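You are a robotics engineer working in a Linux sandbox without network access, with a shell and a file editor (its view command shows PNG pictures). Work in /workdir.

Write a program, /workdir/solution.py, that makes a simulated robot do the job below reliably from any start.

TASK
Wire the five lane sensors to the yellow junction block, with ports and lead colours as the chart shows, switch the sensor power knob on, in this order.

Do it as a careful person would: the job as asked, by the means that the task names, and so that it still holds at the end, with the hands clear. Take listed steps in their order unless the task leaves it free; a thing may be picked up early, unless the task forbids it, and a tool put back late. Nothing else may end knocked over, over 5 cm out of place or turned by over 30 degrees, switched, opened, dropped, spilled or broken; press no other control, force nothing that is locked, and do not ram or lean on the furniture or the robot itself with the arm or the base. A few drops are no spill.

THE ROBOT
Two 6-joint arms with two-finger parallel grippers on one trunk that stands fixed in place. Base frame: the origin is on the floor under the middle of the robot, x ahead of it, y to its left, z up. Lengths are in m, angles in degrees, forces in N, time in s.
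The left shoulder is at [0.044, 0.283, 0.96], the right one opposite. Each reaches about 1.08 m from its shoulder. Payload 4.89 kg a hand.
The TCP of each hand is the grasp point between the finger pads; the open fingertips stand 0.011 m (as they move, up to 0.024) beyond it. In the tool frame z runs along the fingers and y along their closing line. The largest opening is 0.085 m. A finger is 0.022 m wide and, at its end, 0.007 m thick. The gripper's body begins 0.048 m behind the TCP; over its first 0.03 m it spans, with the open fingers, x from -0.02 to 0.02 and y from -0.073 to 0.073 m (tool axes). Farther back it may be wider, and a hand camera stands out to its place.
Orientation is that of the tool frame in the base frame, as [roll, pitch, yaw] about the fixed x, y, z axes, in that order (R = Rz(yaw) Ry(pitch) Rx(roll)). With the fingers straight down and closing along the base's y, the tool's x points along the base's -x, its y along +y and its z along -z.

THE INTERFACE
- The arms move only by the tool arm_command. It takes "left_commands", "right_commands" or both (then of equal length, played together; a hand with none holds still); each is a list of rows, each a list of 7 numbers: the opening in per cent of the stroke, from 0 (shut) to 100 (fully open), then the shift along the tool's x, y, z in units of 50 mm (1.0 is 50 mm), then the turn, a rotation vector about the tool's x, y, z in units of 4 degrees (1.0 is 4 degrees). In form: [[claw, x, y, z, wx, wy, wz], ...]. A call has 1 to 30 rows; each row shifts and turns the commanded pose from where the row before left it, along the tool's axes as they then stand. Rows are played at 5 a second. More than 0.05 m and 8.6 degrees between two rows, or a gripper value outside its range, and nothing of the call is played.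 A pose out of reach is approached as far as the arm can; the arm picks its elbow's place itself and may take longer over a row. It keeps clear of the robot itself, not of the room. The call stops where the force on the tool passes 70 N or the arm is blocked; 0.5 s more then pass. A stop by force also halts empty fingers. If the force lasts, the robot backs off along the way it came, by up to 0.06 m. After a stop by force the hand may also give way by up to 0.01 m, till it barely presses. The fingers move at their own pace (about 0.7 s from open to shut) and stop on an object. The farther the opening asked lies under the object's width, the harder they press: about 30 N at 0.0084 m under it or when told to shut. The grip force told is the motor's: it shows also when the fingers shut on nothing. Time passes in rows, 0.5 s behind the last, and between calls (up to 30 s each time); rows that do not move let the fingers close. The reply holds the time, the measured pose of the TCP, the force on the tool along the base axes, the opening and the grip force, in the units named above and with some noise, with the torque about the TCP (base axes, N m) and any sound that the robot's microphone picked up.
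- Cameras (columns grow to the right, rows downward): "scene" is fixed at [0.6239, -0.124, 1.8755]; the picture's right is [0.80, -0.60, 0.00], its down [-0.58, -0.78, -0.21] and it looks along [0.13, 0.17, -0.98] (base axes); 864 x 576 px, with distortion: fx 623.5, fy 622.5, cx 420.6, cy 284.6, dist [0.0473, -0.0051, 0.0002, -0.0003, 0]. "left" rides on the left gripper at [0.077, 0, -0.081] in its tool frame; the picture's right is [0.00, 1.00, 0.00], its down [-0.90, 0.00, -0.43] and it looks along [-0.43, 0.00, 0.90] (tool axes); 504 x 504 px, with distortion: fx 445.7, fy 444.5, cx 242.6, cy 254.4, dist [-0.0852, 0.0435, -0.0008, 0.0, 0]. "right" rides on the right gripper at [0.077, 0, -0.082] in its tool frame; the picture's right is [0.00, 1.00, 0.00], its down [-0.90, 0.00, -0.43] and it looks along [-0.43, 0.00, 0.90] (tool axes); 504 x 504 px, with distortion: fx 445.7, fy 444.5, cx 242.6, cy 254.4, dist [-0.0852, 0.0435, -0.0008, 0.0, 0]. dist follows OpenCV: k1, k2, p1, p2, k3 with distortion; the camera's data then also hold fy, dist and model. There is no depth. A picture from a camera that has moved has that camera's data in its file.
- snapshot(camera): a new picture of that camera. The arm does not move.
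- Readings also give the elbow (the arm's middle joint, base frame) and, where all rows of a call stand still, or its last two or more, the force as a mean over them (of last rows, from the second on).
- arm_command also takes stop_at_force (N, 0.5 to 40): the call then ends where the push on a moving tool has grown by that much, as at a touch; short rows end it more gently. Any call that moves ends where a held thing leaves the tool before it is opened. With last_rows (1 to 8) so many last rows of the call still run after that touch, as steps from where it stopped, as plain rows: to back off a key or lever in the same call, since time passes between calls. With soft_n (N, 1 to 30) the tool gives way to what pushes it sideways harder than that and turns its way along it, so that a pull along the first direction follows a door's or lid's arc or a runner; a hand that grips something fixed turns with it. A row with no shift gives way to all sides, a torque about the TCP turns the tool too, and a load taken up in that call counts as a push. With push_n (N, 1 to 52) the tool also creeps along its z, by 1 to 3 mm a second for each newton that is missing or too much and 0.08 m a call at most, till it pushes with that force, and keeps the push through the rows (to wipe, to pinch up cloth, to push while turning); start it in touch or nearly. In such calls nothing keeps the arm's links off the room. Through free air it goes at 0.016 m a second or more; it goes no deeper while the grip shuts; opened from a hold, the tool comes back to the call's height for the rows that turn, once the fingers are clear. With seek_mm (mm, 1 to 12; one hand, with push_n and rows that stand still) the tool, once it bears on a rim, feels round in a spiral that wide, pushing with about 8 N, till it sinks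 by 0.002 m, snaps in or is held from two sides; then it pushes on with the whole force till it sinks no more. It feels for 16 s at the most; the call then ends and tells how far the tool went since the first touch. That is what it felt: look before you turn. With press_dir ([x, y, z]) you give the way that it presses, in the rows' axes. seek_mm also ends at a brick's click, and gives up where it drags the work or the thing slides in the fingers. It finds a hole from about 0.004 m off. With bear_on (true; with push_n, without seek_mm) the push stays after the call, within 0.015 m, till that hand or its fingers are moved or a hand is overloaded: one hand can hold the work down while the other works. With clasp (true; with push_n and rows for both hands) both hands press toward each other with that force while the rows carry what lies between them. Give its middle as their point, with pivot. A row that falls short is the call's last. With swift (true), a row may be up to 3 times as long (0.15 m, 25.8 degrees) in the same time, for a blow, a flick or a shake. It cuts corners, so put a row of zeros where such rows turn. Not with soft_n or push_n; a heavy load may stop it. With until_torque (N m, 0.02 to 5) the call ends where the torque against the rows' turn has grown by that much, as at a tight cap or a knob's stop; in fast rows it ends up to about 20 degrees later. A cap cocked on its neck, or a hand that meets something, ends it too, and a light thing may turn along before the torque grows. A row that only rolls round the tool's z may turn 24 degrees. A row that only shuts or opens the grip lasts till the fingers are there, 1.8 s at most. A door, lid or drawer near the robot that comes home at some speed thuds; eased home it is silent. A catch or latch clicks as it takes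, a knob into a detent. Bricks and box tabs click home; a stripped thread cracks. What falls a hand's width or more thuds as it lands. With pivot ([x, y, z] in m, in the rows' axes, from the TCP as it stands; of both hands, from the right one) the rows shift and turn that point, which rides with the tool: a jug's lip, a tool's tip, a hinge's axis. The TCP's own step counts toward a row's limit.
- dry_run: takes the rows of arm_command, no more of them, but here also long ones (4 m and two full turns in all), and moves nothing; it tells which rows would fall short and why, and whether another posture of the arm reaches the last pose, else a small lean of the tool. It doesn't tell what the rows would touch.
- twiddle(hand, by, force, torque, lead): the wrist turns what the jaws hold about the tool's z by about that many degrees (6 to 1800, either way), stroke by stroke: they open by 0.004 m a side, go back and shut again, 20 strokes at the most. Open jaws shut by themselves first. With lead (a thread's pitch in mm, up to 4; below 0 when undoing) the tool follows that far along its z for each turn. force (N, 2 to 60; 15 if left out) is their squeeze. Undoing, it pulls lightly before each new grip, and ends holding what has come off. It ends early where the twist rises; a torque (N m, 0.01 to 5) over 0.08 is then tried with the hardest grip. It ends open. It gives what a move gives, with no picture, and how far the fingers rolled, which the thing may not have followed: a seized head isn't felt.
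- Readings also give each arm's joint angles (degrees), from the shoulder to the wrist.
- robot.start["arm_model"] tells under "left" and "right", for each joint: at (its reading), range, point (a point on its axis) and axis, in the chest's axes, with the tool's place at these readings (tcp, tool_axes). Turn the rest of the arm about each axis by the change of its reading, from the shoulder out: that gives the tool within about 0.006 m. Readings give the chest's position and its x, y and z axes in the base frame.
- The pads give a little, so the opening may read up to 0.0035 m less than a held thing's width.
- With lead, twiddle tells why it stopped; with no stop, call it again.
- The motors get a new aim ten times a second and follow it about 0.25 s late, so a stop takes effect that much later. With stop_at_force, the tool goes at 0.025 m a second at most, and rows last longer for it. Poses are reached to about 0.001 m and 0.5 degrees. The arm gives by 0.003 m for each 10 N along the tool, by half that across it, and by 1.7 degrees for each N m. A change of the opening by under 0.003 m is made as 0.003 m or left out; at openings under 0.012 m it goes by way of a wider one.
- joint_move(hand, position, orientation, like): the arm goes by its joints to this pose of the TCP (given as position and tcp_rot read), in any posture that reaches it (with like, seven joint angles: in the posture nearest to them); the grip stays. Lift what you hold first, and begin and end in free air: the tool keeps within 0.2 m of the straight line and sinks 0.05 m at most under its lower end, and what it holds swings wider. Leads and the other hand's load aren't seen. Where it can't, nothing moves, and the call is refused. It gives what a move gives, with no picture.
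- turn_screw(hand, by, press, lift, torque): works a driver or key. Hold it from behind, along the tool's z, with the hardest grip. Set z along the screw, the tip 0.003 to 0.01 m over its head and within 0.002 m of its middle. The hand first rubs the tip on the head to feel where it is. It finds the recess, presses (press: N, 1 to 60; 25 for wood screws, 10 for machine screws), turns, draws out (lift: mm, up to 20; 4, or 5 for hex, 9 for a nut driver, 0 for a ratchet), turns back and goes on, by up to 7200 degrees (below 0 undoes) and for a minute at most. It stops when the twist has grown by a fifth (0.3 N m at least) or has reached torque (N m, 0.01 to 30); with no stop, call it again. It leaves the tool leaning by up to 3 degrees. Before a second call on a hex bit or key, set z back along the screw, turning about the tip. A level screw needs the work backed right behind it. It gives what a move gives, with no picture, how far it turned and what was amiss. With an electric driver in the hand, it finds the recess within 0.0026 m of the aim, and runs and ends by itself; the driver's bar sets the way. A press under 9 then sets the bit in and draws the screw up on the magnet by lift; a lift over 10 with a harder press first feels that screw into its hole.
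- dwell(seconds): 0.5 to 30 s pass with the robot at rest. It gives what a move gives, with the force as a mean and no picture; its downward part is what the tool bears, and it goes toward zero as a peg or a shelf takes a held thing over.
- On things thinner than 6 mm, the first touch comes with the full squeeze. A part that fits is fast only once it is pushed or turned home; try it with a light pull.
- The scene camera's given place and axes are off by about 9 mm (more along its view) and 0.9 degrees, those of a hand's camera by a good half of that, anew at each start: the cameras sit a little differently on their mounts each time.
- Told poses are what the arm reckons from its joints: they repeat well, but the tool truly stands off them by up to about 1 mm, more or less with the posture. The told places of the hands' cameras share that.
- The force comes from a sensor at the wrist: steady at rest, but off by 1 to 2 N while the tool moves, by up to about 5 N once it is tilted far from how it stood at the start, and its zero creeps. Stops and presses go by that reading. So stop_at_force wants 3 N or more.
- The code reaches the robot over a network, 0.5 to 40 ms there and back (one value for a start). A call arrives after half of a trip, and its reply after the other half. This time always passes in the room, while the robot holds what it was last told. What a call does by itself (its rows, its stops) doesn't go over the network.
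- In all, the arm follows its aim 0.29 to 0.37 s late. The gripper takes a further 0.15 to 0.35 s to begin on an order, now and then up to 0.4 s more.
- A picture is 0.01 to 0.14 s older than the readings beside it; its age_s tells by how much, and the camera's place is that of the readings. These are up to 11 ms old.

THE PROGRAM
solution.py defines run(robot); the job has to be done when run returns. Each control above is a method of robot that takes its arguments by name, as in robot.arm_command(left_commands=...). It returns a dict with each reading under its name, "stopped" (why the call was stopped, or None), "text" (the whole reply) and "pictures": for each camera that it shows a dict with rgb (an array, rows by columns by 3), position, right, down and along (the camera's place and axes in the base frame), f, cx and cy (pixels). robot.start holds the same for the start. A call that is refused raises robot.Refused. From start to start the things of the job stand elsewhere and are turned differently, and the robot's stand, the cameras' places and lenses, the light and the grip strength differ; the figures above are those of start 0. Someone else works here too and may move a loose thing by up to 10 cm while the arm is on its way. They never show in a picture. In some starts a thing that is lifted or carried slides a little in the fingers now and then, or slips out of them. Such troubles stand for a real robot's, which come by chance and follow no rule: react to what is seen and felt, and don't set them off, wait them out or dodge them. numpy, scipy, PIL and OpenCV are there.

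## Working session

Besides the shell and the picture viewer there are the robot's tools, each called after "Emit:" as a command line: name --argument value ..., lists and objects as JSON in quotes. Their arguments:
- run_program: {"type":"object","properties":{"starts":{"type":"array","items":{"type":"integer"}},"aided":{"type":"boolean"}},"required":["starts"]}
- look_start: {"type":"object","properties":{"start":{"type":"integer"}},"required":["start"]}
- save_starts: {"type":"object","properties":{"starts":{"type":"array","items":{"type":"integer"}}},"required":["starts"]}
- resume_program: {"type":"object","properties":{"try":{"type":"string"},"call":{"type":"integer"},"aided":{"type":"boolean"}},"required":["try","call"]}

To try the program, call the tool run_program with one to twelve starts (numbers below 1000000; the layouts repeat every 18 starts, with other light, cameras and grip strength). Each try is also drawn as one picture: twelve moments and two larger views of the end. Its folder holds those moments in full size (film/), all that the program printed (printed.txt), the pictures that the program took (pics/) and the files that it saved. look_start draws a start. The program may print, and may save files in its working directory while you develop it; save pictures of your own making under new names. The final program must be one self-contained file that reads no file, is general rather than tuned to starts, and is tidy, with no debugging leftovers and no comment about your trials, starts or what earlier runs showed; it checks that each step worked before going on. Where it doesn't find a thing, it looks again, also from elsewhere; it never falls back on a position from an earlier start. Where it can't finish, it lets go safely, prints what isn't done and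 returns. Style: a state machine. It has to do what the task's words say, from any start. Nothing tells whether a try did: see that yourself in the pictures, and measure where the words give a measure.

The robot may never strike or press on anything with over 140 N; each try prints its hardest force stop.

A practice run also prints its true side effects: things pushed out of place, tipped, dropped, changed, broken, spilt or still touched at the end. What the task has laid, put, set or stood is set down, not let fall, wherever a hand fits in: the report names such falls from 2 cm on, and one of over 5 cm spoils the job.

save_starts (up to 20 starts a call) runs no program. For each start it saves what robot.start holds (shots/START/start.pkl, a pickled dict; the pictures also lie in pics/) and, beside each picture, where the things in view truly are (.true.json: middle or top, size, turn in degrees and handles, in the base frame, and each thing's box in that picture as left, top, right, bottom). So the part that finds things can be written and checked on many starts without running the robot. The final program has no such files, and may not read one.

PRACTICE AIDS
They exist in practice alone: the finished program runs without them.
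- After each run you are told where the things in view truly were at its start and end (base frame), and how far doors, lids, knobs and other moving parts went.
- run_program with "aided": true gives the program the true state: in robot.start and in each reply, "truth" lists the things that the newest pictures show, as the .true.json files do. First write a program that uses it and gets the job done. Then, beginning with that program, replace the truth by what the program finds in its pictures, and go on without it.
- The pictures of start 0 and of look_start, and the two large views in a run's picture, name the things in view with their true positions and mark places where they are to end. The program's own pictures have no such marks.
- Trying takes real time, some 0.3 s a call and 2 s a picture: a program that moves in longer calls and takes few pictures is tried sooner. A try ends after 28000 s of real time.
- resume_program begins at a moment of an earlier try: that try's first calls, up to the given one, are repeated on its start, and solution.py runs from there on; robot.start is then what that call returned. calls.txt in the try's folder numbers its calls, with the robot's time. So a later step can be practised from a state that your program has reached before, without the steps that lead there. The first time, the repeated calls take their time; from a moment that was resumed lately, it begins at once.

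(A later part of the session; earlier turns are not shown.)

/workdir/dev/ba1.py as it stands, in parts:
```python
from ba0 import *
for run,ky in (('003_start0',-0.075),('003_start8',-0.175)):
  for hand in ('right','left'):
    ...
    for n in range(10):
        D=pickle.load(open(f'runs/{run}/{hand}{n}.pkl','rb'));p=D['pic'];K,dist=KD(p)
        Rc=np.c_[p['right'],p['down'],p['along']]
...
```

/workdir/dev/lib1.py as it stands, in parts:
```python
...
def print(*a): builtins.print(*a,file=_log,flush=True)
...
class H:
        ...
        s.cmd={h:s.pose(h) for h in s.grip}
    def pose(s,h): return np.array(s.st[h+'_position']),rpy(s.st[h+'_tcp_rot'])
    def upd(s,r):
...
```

```bash
cd /workdir; cat > dev/g1.py <<'E'
import pickle,cv2,numpy as np
ims=[]
for i in (0,8,16,21,25,30,33,36):
    s=pickle.load(open(f'shots/{i}/start.pkl','rb'))
    for c in ('left',):
        rgb=s['pictures'][c]['rgb'].astype(np.float32)
        L=np.log(cv2.GaussianBlur(rgb,(0,0),1.0)+4)
        bl=L[...,2]-L[...,1]*0.5-L[...,0]*0.5
        bg=cv2.medianBlur(np.clip(bl*250+128,0,255).astype(np.uint8),31).astype(np.float32)
        v=np.clip((bl*250+128-bg)/250/0.1*128+100,0,255)
        ims.append(np.vstack([rgb[130:400,:,::-1],np.repeat(v[130:400,:,None],3,2)]))
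cv2.imwrite('dev/o.png',np.vstack([np.hstack(ims[:4]),np.hstack(ims[4:])]))
E
python3 dev/g1.py
```

```text
[ WARN:0@0.164] global loadsave.cpp:1063 imwrite_ Unsupported depth image for selected encoder is fallbacked to CV_8U.
```

View /workdir/dev/o.png

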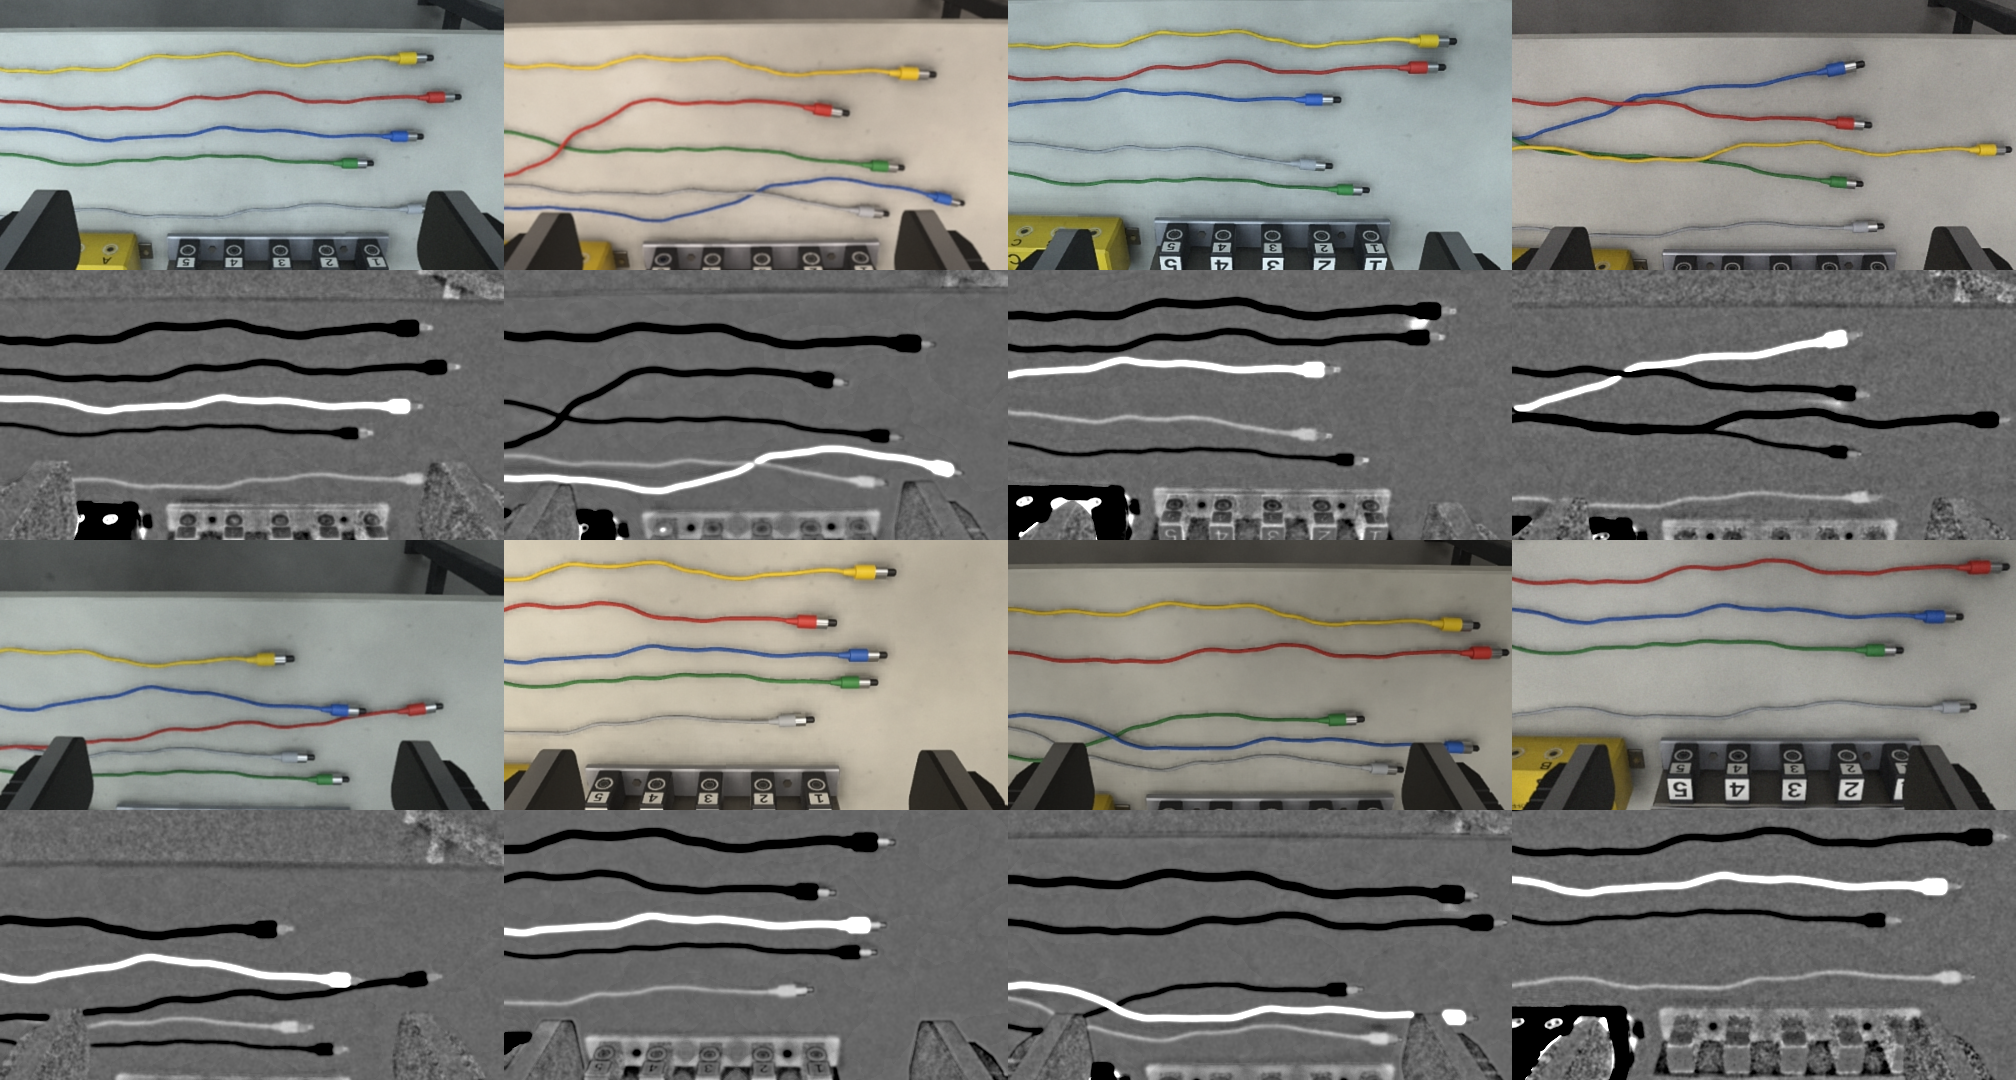

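```bash
mkdir -p /workdir/dev/src; cd /workdir/dev/src; cat > 10_base.py <<'E'
"""Wire the five lane sensors to the junction block as the chart shows, then switch the power on.

Both hand cameras are calibrated on the port rings and the chart is read. Then, plug by plug, the
bench is surveyed, a plug is chosen, pinched, carried to its port, pressed home and inspected. A
plug that the fingers can't get at is first drawn clear by its lead. The knob is turned last.
Lengths are in metres, angles in degrees, forces in newtons.
"""

import itertools
from dataclasses import dataclass, field, replace
from functools import cached_property

import cv2
import numpy as np
from scipy.optimize import least_squares, linear_sum_assignment
from scipy.spatial.transform import Rotation

UP = np.array([0.0, 0.0, 1.0])
COLOURS = ("red", "yellow", "green", "blue", "grey")
HUES = {"red": 0.0, "yellow": 50.0, "green": 128.0, "blue": 220.0}
LETTERS = "ABCDEF"
DIGITS = "12345"

# A plug along its axis, from the front face of its nut towards the tip.
TIP_END, NUT_BACK, BODY_BACK, RELIEF_BACK = 0.010, -0.012, -0.0325, -0.045
TIP_RADIUS, BODY_RADIUS, CORD_RADIUS = 0.004, 0.0075, 0.0022
RELIEF_RADII = (0.0044, 0.003)
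LEAD_LENGTH = 0.66

# The fixtures. Boxes are (front, back, half length, top), from the middle of the row of ports
# inwards and from the bench upwards.
PORT_HEIGHT = 0.040
RING_RADII = (0.0084, 0.0105)
BLOCK_BOXES = ((0.0, 0.080, 0.146, 0.077), (0.024, 0.056, 0.168, 0.004), (0.030, 0.066, 0.018, 0.102))
RAIL_BOXES = ((0.0, 0.036, 0.146, 0.077), (-0.010, 0.052, 0.166, 0.007), (0.036, 0.052, 0.166, 0.096))
KNOB_DEPTH, KNOB_TOP = 0.048, 0.101

# The gripper, with its fingers nearly shut.
STROKE = 0.085
TIP_REACH = 0.0245
PAD_HALF_WIDTH, PAD_CORNER, PAD_THICKNESS = 0.011, 0.008, 0.007
CAMERA_PLACE = np.array([0.077, 0.0, -0.081 - TIP_REACH])
CAMERA_TILT = 25.5


# ---------------------------------------------------------------------------------- geometry

def unit(vector):
    return vector / np.maximum(np.linalg.norm(vector, axis=-1, keepdims=True), 1e-12)


def wrap(angle):
    return (angle + 180.0) % 360.0 - 180.0


def heading(yaw, pitch=0.0):
    """The unit vector of a compass direction, raised by pitch."""
    yaw, pitch = np.broadcast_arrays(np.radians(yaw), np.radians(pitch))
    return np.stack([np.cos(yaw) * np.cos(pitch), np.sin(yaw) * np.cos(pitch), np.sin(pitch)], -1)


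def bearing(vector):
    return np.degrees(np.arctan2(vector[..., 1], vector[..., 0]))


def grid(*axes):
    return np.stack(np.meshgrid(*axes, indexing="ij"), -1).reshape(-1, len(axes))


def distance_to_segment(points, start, end):
    along = np.clip((points - start) @ (end - start) / np.sum((end - start) ** 2), 0.0, 1.0)
    return np.linalg.norm(points - start - along[..., None] * (end - start), axis=-1)


@dataclass(frozen=True, eq=False)
class Pose:
    """A hand, by the point between its fingertips. It faces along yaw with its camera behind it,
    leans its fingers forwards by lean and is rolled to its right by roll."""

    point: np.ndarray
    yaw: float = 0.0
    lean: float = 0.0
    roll: float = 0.0

    @cached_property
    def axes(self):
        turn = Rotation.from_euler("ZXY", [self.yaw, self.roll, -self.lean], degrees=True)
        return turn.as_matrix() * [-1.0, 1.0, -1.0]

    @property
    def tcp(self):
        return self.point - TIP_REACH * self.axes[:, 2]

    def shifted(self, offset):
        return replace(self, point=self.point + offset)

    def to_base(self, points):
        return self.point + points @ self.axes.T

    def towards(self, other, share):
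        pairs = zip((self.point, self.yaw, self.lean, self.roll), (other.point, other.yaw, other.lean, other.roll))
        return Pose(*(a + (b - a) * share for a, b in pairs))

    @staticmethod
    def looking_at(target, distance, yaw=0.0, lean=0.0, roll=0.0, above_middle=0.0):
        """The pose whose camera has the target that far off, so many degrees above its middle."""
        hand = Pose(np.zeros(3), yaw, lean, roll)
        tilt = np.radians(CAMERA_TILT - above_middle)
        sight = np.array([-np.sin(tilt), 0.0, np.cos(tilt)])
        return hand.shifted(target - hand.to_base(CAMERA_PLACE + distance * sight))


@dataclass(eq=False)
class Plug:
    """A plug, by the middle of its nut's front face and the direction of its tip."""

    colour: str
    front: np.ndarray
    axis: np.ndarray
    score: float = 0.0

    def at(self, along):
        return self.front + np.multiply.outer(along, self.axis)

    @property
    def middle(self):
        return self.at((NUT_BACK + BODY_BACK) / 2)

    @property
    def yaw(self):
        return float(bearing(self.axis))

    def distance(self, points):
        return distance_to_segment(points, self.at(BODY_BACK + 0.002), self.at(0.0)) - BODY_RADIUS


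@dataclass(frozen=True, eq=False)
class Fixture:
    """The block or the sensor rail, by the middle of its row of ports and their inward direction."""

    names: str
    pitch: float
    boxes: tuple
    middle: np.ndarray
    yaw: float

    @property
    def axes(self):
        return np.column_stack([heading(self.yaw), heading(self.yaw + 90.0), UP])

    @property
    def ports(self):
        count = len(self.names)
        return self.middle + np.outer(((count - 1) / 2 - np.arange(count)) * self.pitch, self.axes[:, 1])

    def port(self, name):
        return self.ports[self.names.index(name)]

    def to_base(self, points):
        return self.middle - PORT_HEIGHT * UP + points @ self.axes.T

    def to_local(self, points):
        return (points - self.middle + PORT_HEIGHT * UP) @ self.axes

    def corners(self, box):
        front, back, half, top = box
        return self.to_base(grid([front, back], [-half, half], [0.0, top]))

    def distance(self, points):
        local = self.to_local(points)
        gaps = []
        for front, back, half, top in self.boxes:
            outside = np.maximum([front, -half, -1.0] - local, local - [back, half, top])
            gaps.append(np.linalg.norm(np.maximum(outside, 0.0), axis=-1) + np.minimum(outside.max(-1), 0.0))
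        return np.min(gaps, axis=0)


def finger_points(gap, side):
    """Points on the outside of one finger and its links, from the fingertips' middle in tool axes."""
    points = []
    for back in (0.0, 0.006, 0.012, 0.02, 0.03, 0.04, 0.05, 0.06, 0.075, 0.092):
        outer = min(gap / 2 + max(PAD_THICKNESS + 0.0005, 0.006 + 0.52 * back), 0.075)
        half = PAD_CORNER if back == 0.0 else PAD_HALF_WIDTH if back < 0.025 else 0.015
        points += [(x, side * y, -back) for x in (-half, 0.0, half) for y in (gap / 2, outer)]
    return np.array(points)


def hand_points(gap):
    camera = CAMERA_PLACE + grid([-0.022, 0.022], [-0.022, 0.022], [0.012])
    return np.vstack([finger_points(gap, 1), finger_points(gap, -1), camera])


E
cat > 20_view.py <<'E'
# ---------------------------------------------------------------------------------- pictures

class View:
    """A picture with its camera. mount corrects the told place: a turn and a shift, in its own axes."""

    def __init__(self, picture, mount=np.zeros(6)):
        told = Rotation.from_matrix(np.column_stack([picture[key] for key in ("right", "down", "along")]))
        self.picture = picture
        self.rgb = picture["rgb"]
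        self.axes = (told * Rotation.from_rotvec(mount[:3])).as_matrix()
        self.origin = np.asarray(picture["position"]) + told.apply(mount[3:])
        self.focal = np.array([picture["f"], picture.get("fy", picture["f"])])
        self.centre = np.array([picture["cx"], picture["cy"]])
        self.dist = np.asarray(picture.get("dist", np.zeros(5)), float)

    def depth(self, points):
        return (points - self.origin) @ self.axes[:, 2]

    def project(self, points):
        local = (points - self.origin) @ self.axes
        depth = np.maximum(local[..., 2], 1e-3)
        x, y = local[..., 0] / depth, local[..., 1] / depth
        k1, k2, p1, p2, k3 = self.dist
        r2 = np.minimum(x * x + y * y, 1.5)
        radial = 1.0 + r2 * (k1 + r2 * (k2 + r2 * k3))
        u = x * radial + 2 * p1 * x * y + p2 * (r2 + 2 * x * x)
        v = y * radial + 2 * p2 * x * y + p1 * (r2 + 2 * y * y)
        return np.stack([u, v], -1) * self.focal + self.centre

    def rays(self, pixels):
        matrix = np.array([[self.focal[0], 0, self.centre[0]], [0, self.focal[1], self.centre[1]], [0, 0, 1]])
        flat = cv2.undistortPoints(np.asarray(pixels, float).reshape(-1, 1, 2), matrix, self.dist)[:, 0]
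        return np.column_stack([flat, np.ones(len(flat))]) @ self.axes.T

    def on_plane(self, pixels, point, normal):
        rays = self.rays(pixels)
        return self.origin + rays * (((point - self.origin) @ normal) / (rays @ normal))[:, None]

    def sample(self, image, points):
        return sample(image, self.project(points))

    def paint(self, mask, points, value):
        """Fill the outline that the points have in this picture."""
        pixels = np.clip(self.project(points), -4000, 4000)
        cv2.fillConvexPoly(mask, cv2.convexHull(np.round(pixels).astype(np.int32)), value)


def sample(image, pixels):
    """The image's values at pixels (..., 2); zero outside it."""
    flat = np.clip(pixels.reshape(-1, 2), -9999, 9999).astype(np.float32)
    padded = np.pad(flat, ((0, -len(flat) % 512), (0, 0))).reshape(-1, 512, 2)
    values = cv2.remap(image, padded, None, cv2.INTER_LINEAR, borderMode=cv2.BORDER_CONSTANT)
    return values.reshape(-1, *image.shape[2:])[:len(flat)].reshape(pixels.shape[:-1] + image.shape[2:])


def blur(image, sigma):
    return cv2.GaussianBlur(image.astype(np.float32), (0, 0), sigma)


def ramp(values, low, high):
    return np.clip((values - low) / (high - low), 0.0, 1.0).astype(np.float32)


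def disc(radius):
    return cv2.getStructuringElement(cv2.MORPH_ELLIPSE, (2 * radius + 1, 2 * radius + 1))


def peaks(image, radius, least):
    """Rows and columns of the local maxima, the highest first."""
    found = np.argwhere((image >= cv2.dilate(image, disc(radius))) & (image > least))
    return found[np.argsort(-image[found[:, 0], found[:, 1]])]


def white_balanced(rgb, neutral=None):
    """The picture scaled so that its neutral pixels, by default the pale ones, come out as 1."""
    smooth = blur(rgb, 0.7)
    level = smooth.mean(2)
    pale = (np.ptp(smooth, axis=2) < 0.35 * smooth.max(2))
    if neutral is not None and np.count_nonzero(pale & neutral) > 2000:
        pale &= neutral
    pale &= level >= 0.7 * np.percentile(level[pale], 80)
    return smooth / np.median(smooth[pale], axis=0)


def hue_maps(balanced):
    """For each strong colour, how much each pixel is of it, from 0 to 1."""
    hue = cv2.cvtColor(balanced, cv2.COLOR_RGB2HSV)[..., 0]
    strength = ramp(np.ptp(balanced, axis=2) / (balanced.max(2) + 0.12), 0.15, 0.42)
    off = np.stack([np.abs(wrap(hue - wanted)) for wanted in HUES.values()])
    nearest = off.argmin(0)
    return {colour: strength * (nearest == index) for index, colour in enumerate(HUES)}


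def blobs(mask, least_area):
    contours, _ = cv2.findContours(mask.astype(np.uint8), cv2.RETR_EXTERNAL, cv2.CHAIN_APPROX_NONE)
    return sorted((c[:, 0] for c in contours if cv2.contourArea(c) >= least_area), key=cv2.contourArea, reverse=True)


# ---------------------------------------------------------------------------------- the fixtures

def block_candidates(view):
    """Rough poses of the junction block, from yellow patches that have the outline of its box."""
    yellow = cv2.morphologyEx((hue_maps(white_balanced(view.rgb))["yellow"] > 0.9).astype(np.uint8),
                              cv2.MORPH_OPEN, disc(4))
    directions = heading(np.arange(0.0, 360.0, 15.0))[:, :2]
    found = []
    for outline in blobs(yellow, 1500)[:5]:
        extent = (outline @ directions.T).max(0)

        def block(guess):
            return Fixture(LETTERS, 0.048, BLOCK_BOXES, guess[:3], guess[3] * 100.0)

        def misfit(guess):
            return (view.project(block(guess).corners(BLOCK_BOXES[0])) @ directions.T).max(0) - extent

        size = np.ptp(outline @ directions.T, axis=0).max()
        start = view.origin + view.rays(outline.mean(0))[0] * 2 * BLOCK_BOXES[0][2] * view.focal[0] / size
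        fit = least_squares(misfit, [*start, 0.0], x_scale=0.01)
        error = np.sqrt(np.mean(fit.fun ** 2)) / size
        if error < 0.03 and np.linalg.norm(fit.x[:2]) < 1.2 and abs(fit.x[3]) < 0.6:
            found.append((error, block(fit.x)))
    return [fixture for _, fixture in sorted(found, key=lambda item: item[0])]


def find_rings(view, fixture, spare):
    """The middles of the port rings, as points in the plane of the fixture's face."""
    step = 0.0005
    half = fixture.boxes[0][2] + spare
    across, upwards = np.arange(-half, half, step), np.arange(-spare - 0.016, spare + 0.016, step)
    points = fixture.middle + upwards[:, None, None] * UP + across[None, :, None] * fixture.axes[:, 1]
    face = view.sample(view.rgb[..., 2].astype(np.float32), points)
    inside = view.sample(np.ones(view.rgb.shape[:2], np.float32), points)
    size = 25
    radius = np.hypot(*np.mgrid[-size:size + 1, -size:size + 1]) * step
    ring = blur((radius > RING_RADII[0]) & (radius < RING_RADII[1]), 1.0)
    match = cv2.matchTemplate(face, ring, cv2.TM_CCOEFF_NORMED)
    match *= cv2.erode(inside, disc(size - 2))[size:-size, size:-size] > 0.99
    rings = []
    for row, column in peaks(match, 20, 0.45):
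        if 0 < row < match.shape[0] - 1 and 0 < column < match.shape[1] - 1:
            shift = [(a - c) / (2 * (a - 2 * b + c) - 1e-9)
                     for a, b, c in (match[row, column - 1:column + 2], match[row - 1:row + 2, column])]
            rings.append(points[row + size, column + size] + step * (shift[0] * fixture.axes[:, 1] + shift[1] * UP))
    return np.array(rings).reshape(-1, 3)


def match_rings(view, fixture):
    """The fixture placed by its whole row of rings in one picture, or None."""
    count = len(fixture.names)
    for nearer in (1.0, 0.92, 1.08, 0.85, 1.16):
        guess = replace(fixture, middle=view.origin + (fixture.middle - view.origin) * nearer)
        rings = find_rings(view, guess, 0.07)[:12]
        rings = rings[np.argsort(-rings @ guess.axes[:, 1])]
        for first, last in itertools.combinations(rings, 2):
            row = np.linspace(first, last, count)
            gaps = np.linalg.norm(row[:, None] - rings, axis=2)
            scale = fixture.pitch * (count - 1) / np.linalg.norm(last - first)
            if abs(scale - 1.0) < 0.1 and gaps.min(1).max() < 0.005:
                seen = view.project(rings[gaps.argmin(1)])
                return adjust(guess, [(view.picture, np.arange(count), seen)], None)[0]
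    return None


def sight_rings(view, fixture):
    """A picture, the ports whose rings it shows, and their pixels."""
    rings = find_rings(view, fixture, 0.016)
    pairs = {}
    for ring in rings:
        gaps = np.linalg.norm(fixture.ports - ring, axis=1)
        if gaps.min() < 0.014:
            pairs.setdefault(int(gaps.argmin()), view.project(ring))
    return view.picture, np.array(list(pairs), int), np.array(list(pairs.values())).reshape(-1, 2)


def adjust(fixture, sightings, mount):
    """The fixture and, unless it is None, the camera's mount that best explain the sightings,
    and the typical error that is left, in pixels."""
    spread = np.array([0.01] * 3 + [0.006] * 3)

    def unpack(values):
        return replace(fixture, middle=values[:3], yaw=values[3] * 100.0), np.resize(np.append(values[4:], np.zeros(6)), 6)

    def misfit(values):
        placed, camera = unpack(values)
        errors = [(View(picture, camera).project(placed.ports[ports]) - pixels).ravel()
                  for picture, ports, pixels in sightings]
        return np.concatenate(errors + [0.5 * camera / spread])

    start = [*fixture.middle, fixture.yaw / 100.0, *(() if mount is None else mount)]
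    fit = least_squares(misfit, start, x_scale=0.001, loss="soft_l1", f_scale=0.7)
    return *unpack(fit.x), float(np.median(np.abs(fit.fun[:-6])))


E
cd /workdir; cat > dev/build.sh <<'E'
#!/bin/sh
cd /workdir/dev; cat src/[1-8]*.py > sol.py
E
chmod +x dev/build.sh; dev/build.sh; cat > dev/t1.py <<'E'
from sol import *
import pickle,json
for i in range(38):
    s=pickle.load(open(f'shots/{i}/start.pkl','rb'))
    k=[t for t in json.load(open(f'shots/{i}/pics/000_scene.true.json'))['things'] if 'knob' in t['name']][0]['pivot']
    c=block_candidates(View(s['pictures']['scene']))
    print(i,[(((f.middle-[0.87,k[1],0.78])*1000).round().astype(int).tolist(),round(f.yaw)) for f in c],end='; ')
print()
ims=[]
for run,ky in (('003_start0',-0.075),('003_start8',-0.175)):
  for hand,f in (('right',Fixture(LETTERS,0.048,BLOCK_BOXES,np.array([0.885,ky+0.02,0.80]),2)),('left',Fixture(DIGITS,0.065,RAIL_BOXES,np.array([0.86,ky+0.33,0.76]),0))):
    P=[pickle.load(open(f'runs/{run}/{hand}{n}.pkl','rb'))['pic'] for n in range(10)]
    g=match_rings(View(P[0]),f)
    if g is None: print('none',run,hand); g=replace(f,middle=np.array([0.87,ky+0.36,0.78]))
    for sel in ((0,2,3,6,8),range(10)):
        S=[sight_rings(View(P[n]),g) for n in sel]
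        h,m,e=adjust(g,S,np.zeros(6)); S=[sight_rings(View(P[n],m),h) for n in sel]; h,m,e=adjust(h,S,m)
        print(hand,g.middle.round(4),[len(s[1]) for s in S],(h.middle-[0,ky,0]).round(4),round(h.yaw,2),np.degrees(m[:3]).round(2),(m[3:]*1000).round(1),round(e,2))
    np.save(f'dev/mount_{run}_{hand}.npy',m)
    if run.endswith('8'):
      for n in (0,3,8,9):
        v=View(P[n],m); im=v.rgb[:,:,::-1].copy()
        for b in h.boxes:
            c=v.project(h.corners(b))
            for a in range(8):
                for bit in (1,2,4):
                    if not a&bit: cv2.line(im,tuple(c[a].round().astype(int)),tuple(c[a|bit].round().astype(int)),(255,0,255),1)
        ims.append(im)
cv2.imwrite('dev/o.png',np.vstack([np.hstack(ims[:4]),np.hstack(ims[4:])]))
E
python3 dev/t1.py
```

```text
0 [([10, 2, 19], -1)]; 1 [([-10, 33, 16], 1)]; 2 [([15, -6, -1], 0)]; 3 [([-8, -18, 0], 0)]; 4 [([8, 6, 9], 0)]; 5 [([10, -4, 14], -1)]; 6 [([33, -5, -18], -1)]; 7 [([-8, -19, 7], -1)]; 8 [([28, 15, -6], 1)]; 9 [([6, -9, 3], 0)]; 10 [([-6, 9, -2], 0)]; 11 [([15, 11, -5], -1)]; 12 [([15, -6, 18], 0)]; 13 [([-5, -3, 26], -1)]; 14 [([-4, -34, 5], 0)]; 15 [([6, -6, 3], 0)]; 16 [([25, 12, -9], 0)]; 17 [([-3, -8, 3], -1)]; 18 [([16, -9, 4], 0)]; 19 [([9, 6, 25], 0)]; 20 [([-16, -4, 20], 1)]; 21 [([-3, 21, -7], 1)]; 22 [([27, -10, -37], -1)]; 23 [([8, -8, -13], -1)]; 24 [([-2, -13, -28], -1)]; 25 [([-7, -34, 5], 0)]; 26 [([1, -3, -6], 0)]; 27 [([2, 4, -19], 0)]; 28 [([28, -4, -19], 0)]; 29 [([-1, -3, 10], -1)]; 30 [([-20, 5, 21], 0)]; 31 [([-8, -10, 4], 0)]; 32 [([21, 9, 2], 0)]; 33 [([7, 1, 5], 0)]; 34 [([7, 30, -7], 1)]; 35 [([18, 6, -4], -1)]; 36 [([7, -14, -4], 0)]; 37 [([5, 9, 11], 0)]; 
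right [ 0.8701 -0.0732  0.7807] [6, 5, 5, 3, 4] [8.689e-01 1.000e-04 7.800e-01] 0.17 [ 0.32 -0.62 -0.54] [ 1.9  0.4 -0.1] 0.05
right [ 0.8701 -0.0732  0.7807] [6, 4, 5, 5, 5, 4, 3, 3, 4, 4] [8.688e-01 1.000e-04 7.797e-01] 0.11 [ 0.29 -0.64 -0.49] [ 2.  -0.   0.1] 0.07
left [0.8589 0.2867 0.7826] [5, 4, 4, 2, 3] [0.8684 0.3607 0.7798] 0.05 [ 0.17  0.13 -0.27] [-1.6  6.4  8.4] 0.08
left [0.8589 0.2867 0.7826] [5, 3, 4, 4, 3, 4, 2, 2, 3, 3] [0.8684 0.3606 0.78  ] 0.08 [ 0.19  0.14 -0.3 ] [-1.8  6.8  8.3] 0.11
right [ 0.8741 -0.1755  0.774 ] [6, 5, 5, 3, 4] [8.693e-01 1.000e-04 7.802e-01] 0.14 [ 0.15 -0.03  0.4 ] [ 0.4  1.1 -7.7] 0.05
right [ 0.8741 -0.1755  0.774 ] [6, 5, 5, 5, 5, 5, 3, 3, 4, 4] [ 0.8693 -0.      0.7794] 0.0 [ 0.13 -0.09  0.49] [ 0.6  0.5 -7.3] 0.1
left [0.8696 0.1828 0.7786] [5, 4, 4, 3, 3] [0.8697 0.3601 0.7791] 0.05 [-0.42 -0.24  0.4 ] [ 3.6 -2.  -0.2] 0.09
left [0.8696 0.1828 0.7786] [5, 4, 4, 4, 3, 4, 3, 2, 3, 3] [0.8697 0.3601 0.7795] 0.14 [-0.39 -0.23  0.35] [ 3.6 -1.5 -0.6] 0.13
```

View /workdir/dev/o.png

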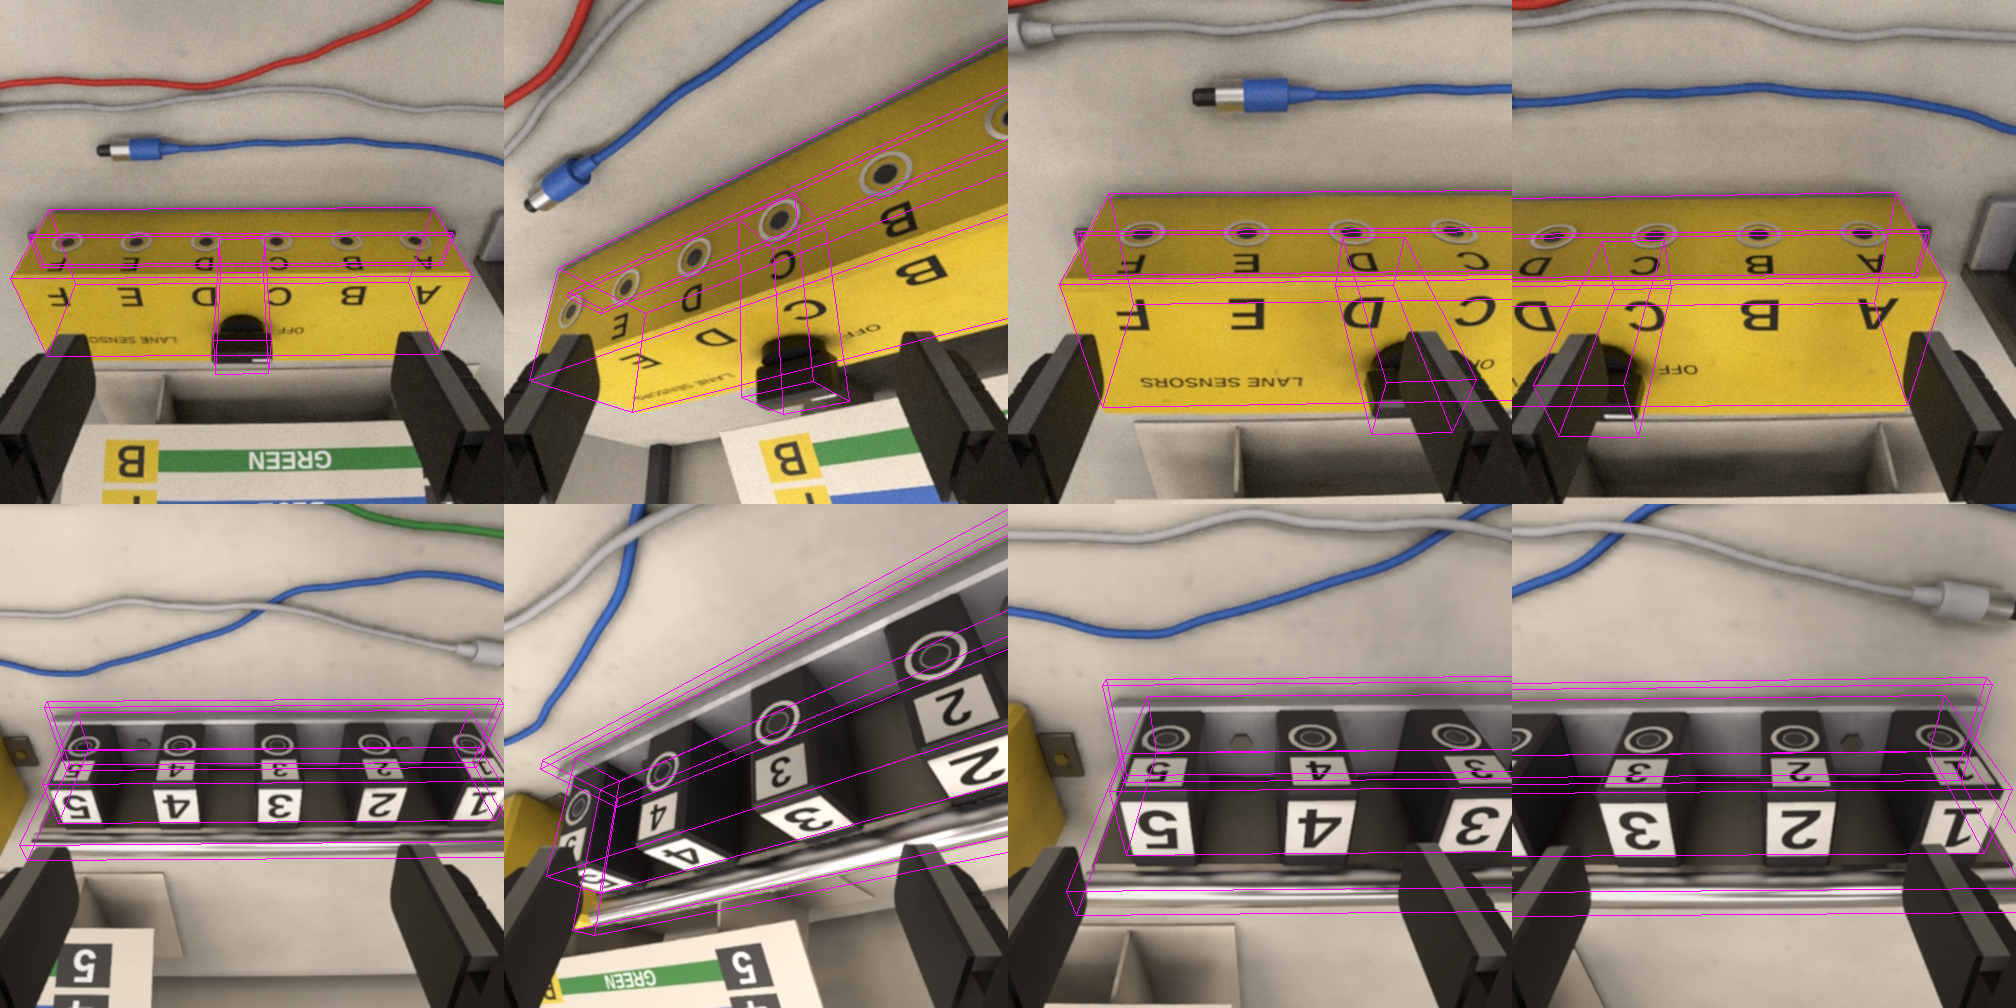

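```bash
cd /workdir; ls; ls dev dev/src; cat dev/build.sh; cat dev/src/10_base.py
```

```text
dev
pics
runs
shots
solution.py
start0
dev:
ba0.py
ba1.py
build.sh
c1.py
e1.py
e2.py
e3.py
e4.py
g1.py
lib0.py
lib1.py
m0.png
m1.png
m2.png
mont.py
mount_003_start0_left.npy
mount_003_start0_right.npy
mount_003_start8_left.npy
mount_003_start8_right.npy
o.png
o2.png
show.py
sol.py
src
t1.py
tab.py

dev/src:
10_base.py
20_view.py
#!/bin/sh
cd /workdir/dev; cat src/[1-8]*.py > sol.py
"""Wire the five lane sensors to the junction block as the chart shows, then switch the power on.

Both hand cameras are calibrated on the port rings and the chart is read. Then, plug by plug, the
bench is surveyed, a plug is chosen, pinched, carried to its port, pressed home and inspected. A
plug that the fingers can't get at is first drawn clear by its lead. The knob is turned last.
Lengths are in metres, angles in degrees, forces in newtons.
"""

import itertools
from dataclasses import dataclass, field, replace
from functools import cached_property

import cv2
import numpy as np
from scipy.optimize import least_squares, linear_sum_assignment
from scipy.spatial.transform import Rotation

UP = np.array([0.0, 0.0, 1.0])
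COLOURS = ("red", "yellow", "green", "blue", "grey")
HUES = {"red": 0.0, "yellow": 50.0, "green": 128.0, "blue": 220.0}
LETTERS = "ABCDEF"
DIGITS = "12345"

# A plug along its axis, from the front face of its nut towards the tip.
TIP_END, NUT_BACK, BODY_BACK, RELIEF_BACK = 0.010, -0.012, -0.0325, -0.045
TIP_RADIUS, BODY_RADIUS, CORD_RADIUS = 0.004, 0.0075, 0.0022
RELIEF_RADII = (0.0044, 0.003)
LEAD_LENGTH = 0.66

# The fixtures. Boxes are (front, back, half length, top), from the middle of the row of ports
# inwards and from the bench upwards.
PORT_HEIGHT = 0.040
RING_RADII = (0.0084, 0.0105)
BLOCK_BOXES = ((0.0, 0.080, 0.146, 0.077), (0.024, 0.056, 0.168, 0.004), (0.030, 0.066, 0.018, 0.102))
RAIL_BOXES = ((0.0, 0.036, 0.146, 0.077), (-0.010, 0.052, 0.166, 0.007), (0.036, 0.052, 0.166, 0.096))
KNOB_DEPTH, KNOB_TOP = 0.048, 0.101

# The gripper, with its fingers nearly shut.
STROKE = 0.085
TIP_REACH = 0.0245
PAD_HALF_WIDTH, PAD_CORNER, PAD_THICKNESS = 0.011, 0.008, 0.007
CAMERA_PLACE = np.array([0.077, 0.0, -0.081 - TIP_REACH])
CAMERA_TILT = 25.5


# ---------------------------------------------------------------------------------- geometry

def unit(vector):
    return vector / np.maximum(np.linalg.norm(vector, axis=-1, keepdims=True), 1e-12)


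def wrap(angle):
    return (angle + 180.0) % 360.0 - 180.0


def heading(yaw, pitch=0.0):
    """The unit vector of a compass direction, raised by pitch."""
    yaw, pitch = np.broadcast_arrays(np.radians(yaw), np.radians(pitch))
    return np.stack([np.cos(yaw) * np.cos(pitch), np.sin(yaw) * np.cos(pitch), np.sin(pitch)], -1)


def bearing(vector):
    return np.degrees(np.arctan2(vector[..., 1], vector[..., 0]))


def grid(*axes):
    return np.stack(np.meshgrid(*axes, indexing="ij"), -1).reshape(-1, len(axes))


def distance_to_segment(points, start, end):
    along = np.clip((points - start) @ (end - start) / np.sum((end - start) ** 2), 0.0, 1.0)
    return np.linalg.norm(points - start - along[..., None] * (end - start), axis=-1)


@dataclass(frozen=True, eq=False)
class Pose:
    """A hand, by the point between its fingertips. It faces along yaw with its camera behind it,
    leans its fingers forwards by lean and is rolled to its right by roll."""

    point: np.ndarray
    yaw: float = 0.0
    lean: float = 0.0
    roll: float = 0.0

    @cached_property
    def axes(self):
        turn = Rotation.from_euler("ZXY", [self.yaw, self.roll, -self.lean], degrees=True)
        return turn.as_matrix() * [-1.0, 1.0, -1.0]

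    @property
    def tcp(self):
        return self.point - TIP_REACH * self.axes[:, 2]

    def shifted(self, offset):
        return replace(self, point=self.point + offset)

    def to_base(self, points):
        return self.point + points @ self.axes.T

    def towards(self, other, share):
        pairs = zip((self.point, self.yaw, self.lean, self.roll), (other.point, other.yaw, other.lean, other.roll))
        return Pose(*(a + (b - a) * share for a, b in pairs))

    @staticmethod
    def looking_at(target, distance, yaw=0.0, lean=0.0, roll=0.0, above_middle=0.0):
        """The pose whose camera has the target that far off, so many degrees above its middle."""
        hand = Pose(np.zeros(3), yaw, lean, roll)
        tilt = np.radians(CAMERA_TILT - above_middle)
        sight = np.array([-np.sin(tilt), 0.0, np.cos(tilt)])
        return hand.shifted(target - hand.to_base(CAMERA_PLACE + distance * sight))


@dataclass(eq=False)
class Plug:
    """A plug, by the middle of its nut's front face and the direction of its tip."""

    colour: str
    front: np.ndarray
    axis: np.ndarray
    score: float = 0.0

    def at(self, along):
        return self.front + np.multiply.outer(along, self.axis)

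    @property
    def middle(self):
        return self.at((NUT_BACK + BODY_BACK) / 2)

    @property
    def yaw(self):
        return float(bearing(self.axis))

    def distance(self, points):
        return distance_to_segment(points, self.at(BODY_BACK + 0.002), self.at(0.0)) - BODY_RADIUS


@dataclass(frozen=True, eq=False)
class Fixture:
    """The block or the sensor rail, by the middle of its row of ports and their inward direction."""

    names: str
    pitch: float
    boxes: tuple
    middle: np.ndarray
    yaw: float

    @property
    def axes(self):
        return np.column_stack([heading(self.yaw), heading(self.yaw + 90.0), UP])

    @property
    def ports(self):
        count = len(self.names)
        return self.middle + np.outer(((count - 1) / 2 - np.arange(count)) * self.pitch, self.axes[:, 1])

    def port(self, name):
        return self.ports[self.names.index(name)]

    def to_base(self, points):
        return self.middle - PORT_HEIGHT * UP + points @ self.axes.T

    def to_local(self, points):
        return (points - self.middle + PORT_HEIGHT * UP) @ self.axes

    def corners(self, box):
        front, back, half, top = box
        return self.to_base(grid([front, back], [-half, half], [0.0, top]))

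    def distance(self, points):
        local = self.to_local(points)
        gaps = []
        for front, back, half, top in self.boxes:
            outside = np.maximum([front, -half, -1.0] - local, local - [back, half, top])
            gaps.append(np.linalg.norm(np.maximum(outside, 0.0), axis=-1) + np.minimum(outside.max(-1), 0.0))
        return np.min(gaps, axis=0)


def finger_points(gap, side):
    """Points on the outside of one finger and its links, from the fingertips' middle in tool axes."""
    points = []
    for back in (0.0, 0.006, 0.012, 0.02, 0.03, 0.04, 0.05, 0.06, 0.075, 0.092):
        outer = min(gap / 2 + max(PAD_THICKNESS + 0.0005, 0.006 + 0.52 * back), 0.075)
        half = PAD_CORNER if back == 0.0 else PAD_HALF_WIDTH if back < 0.025 else 0.015
        points += [(x, side * y, -back) for x in (-half, 0.0, half) for y in (gap / 2, outer)]
    return np.array(points)


def hand_points(gap):
    camera = CAMERA_PLACE + grid([-0.022, 0.022], [-0.022, 0.022], [0.012])
    return np.vstack([finger_points(gap, 1), finger_points(gap, -1), camera])
```

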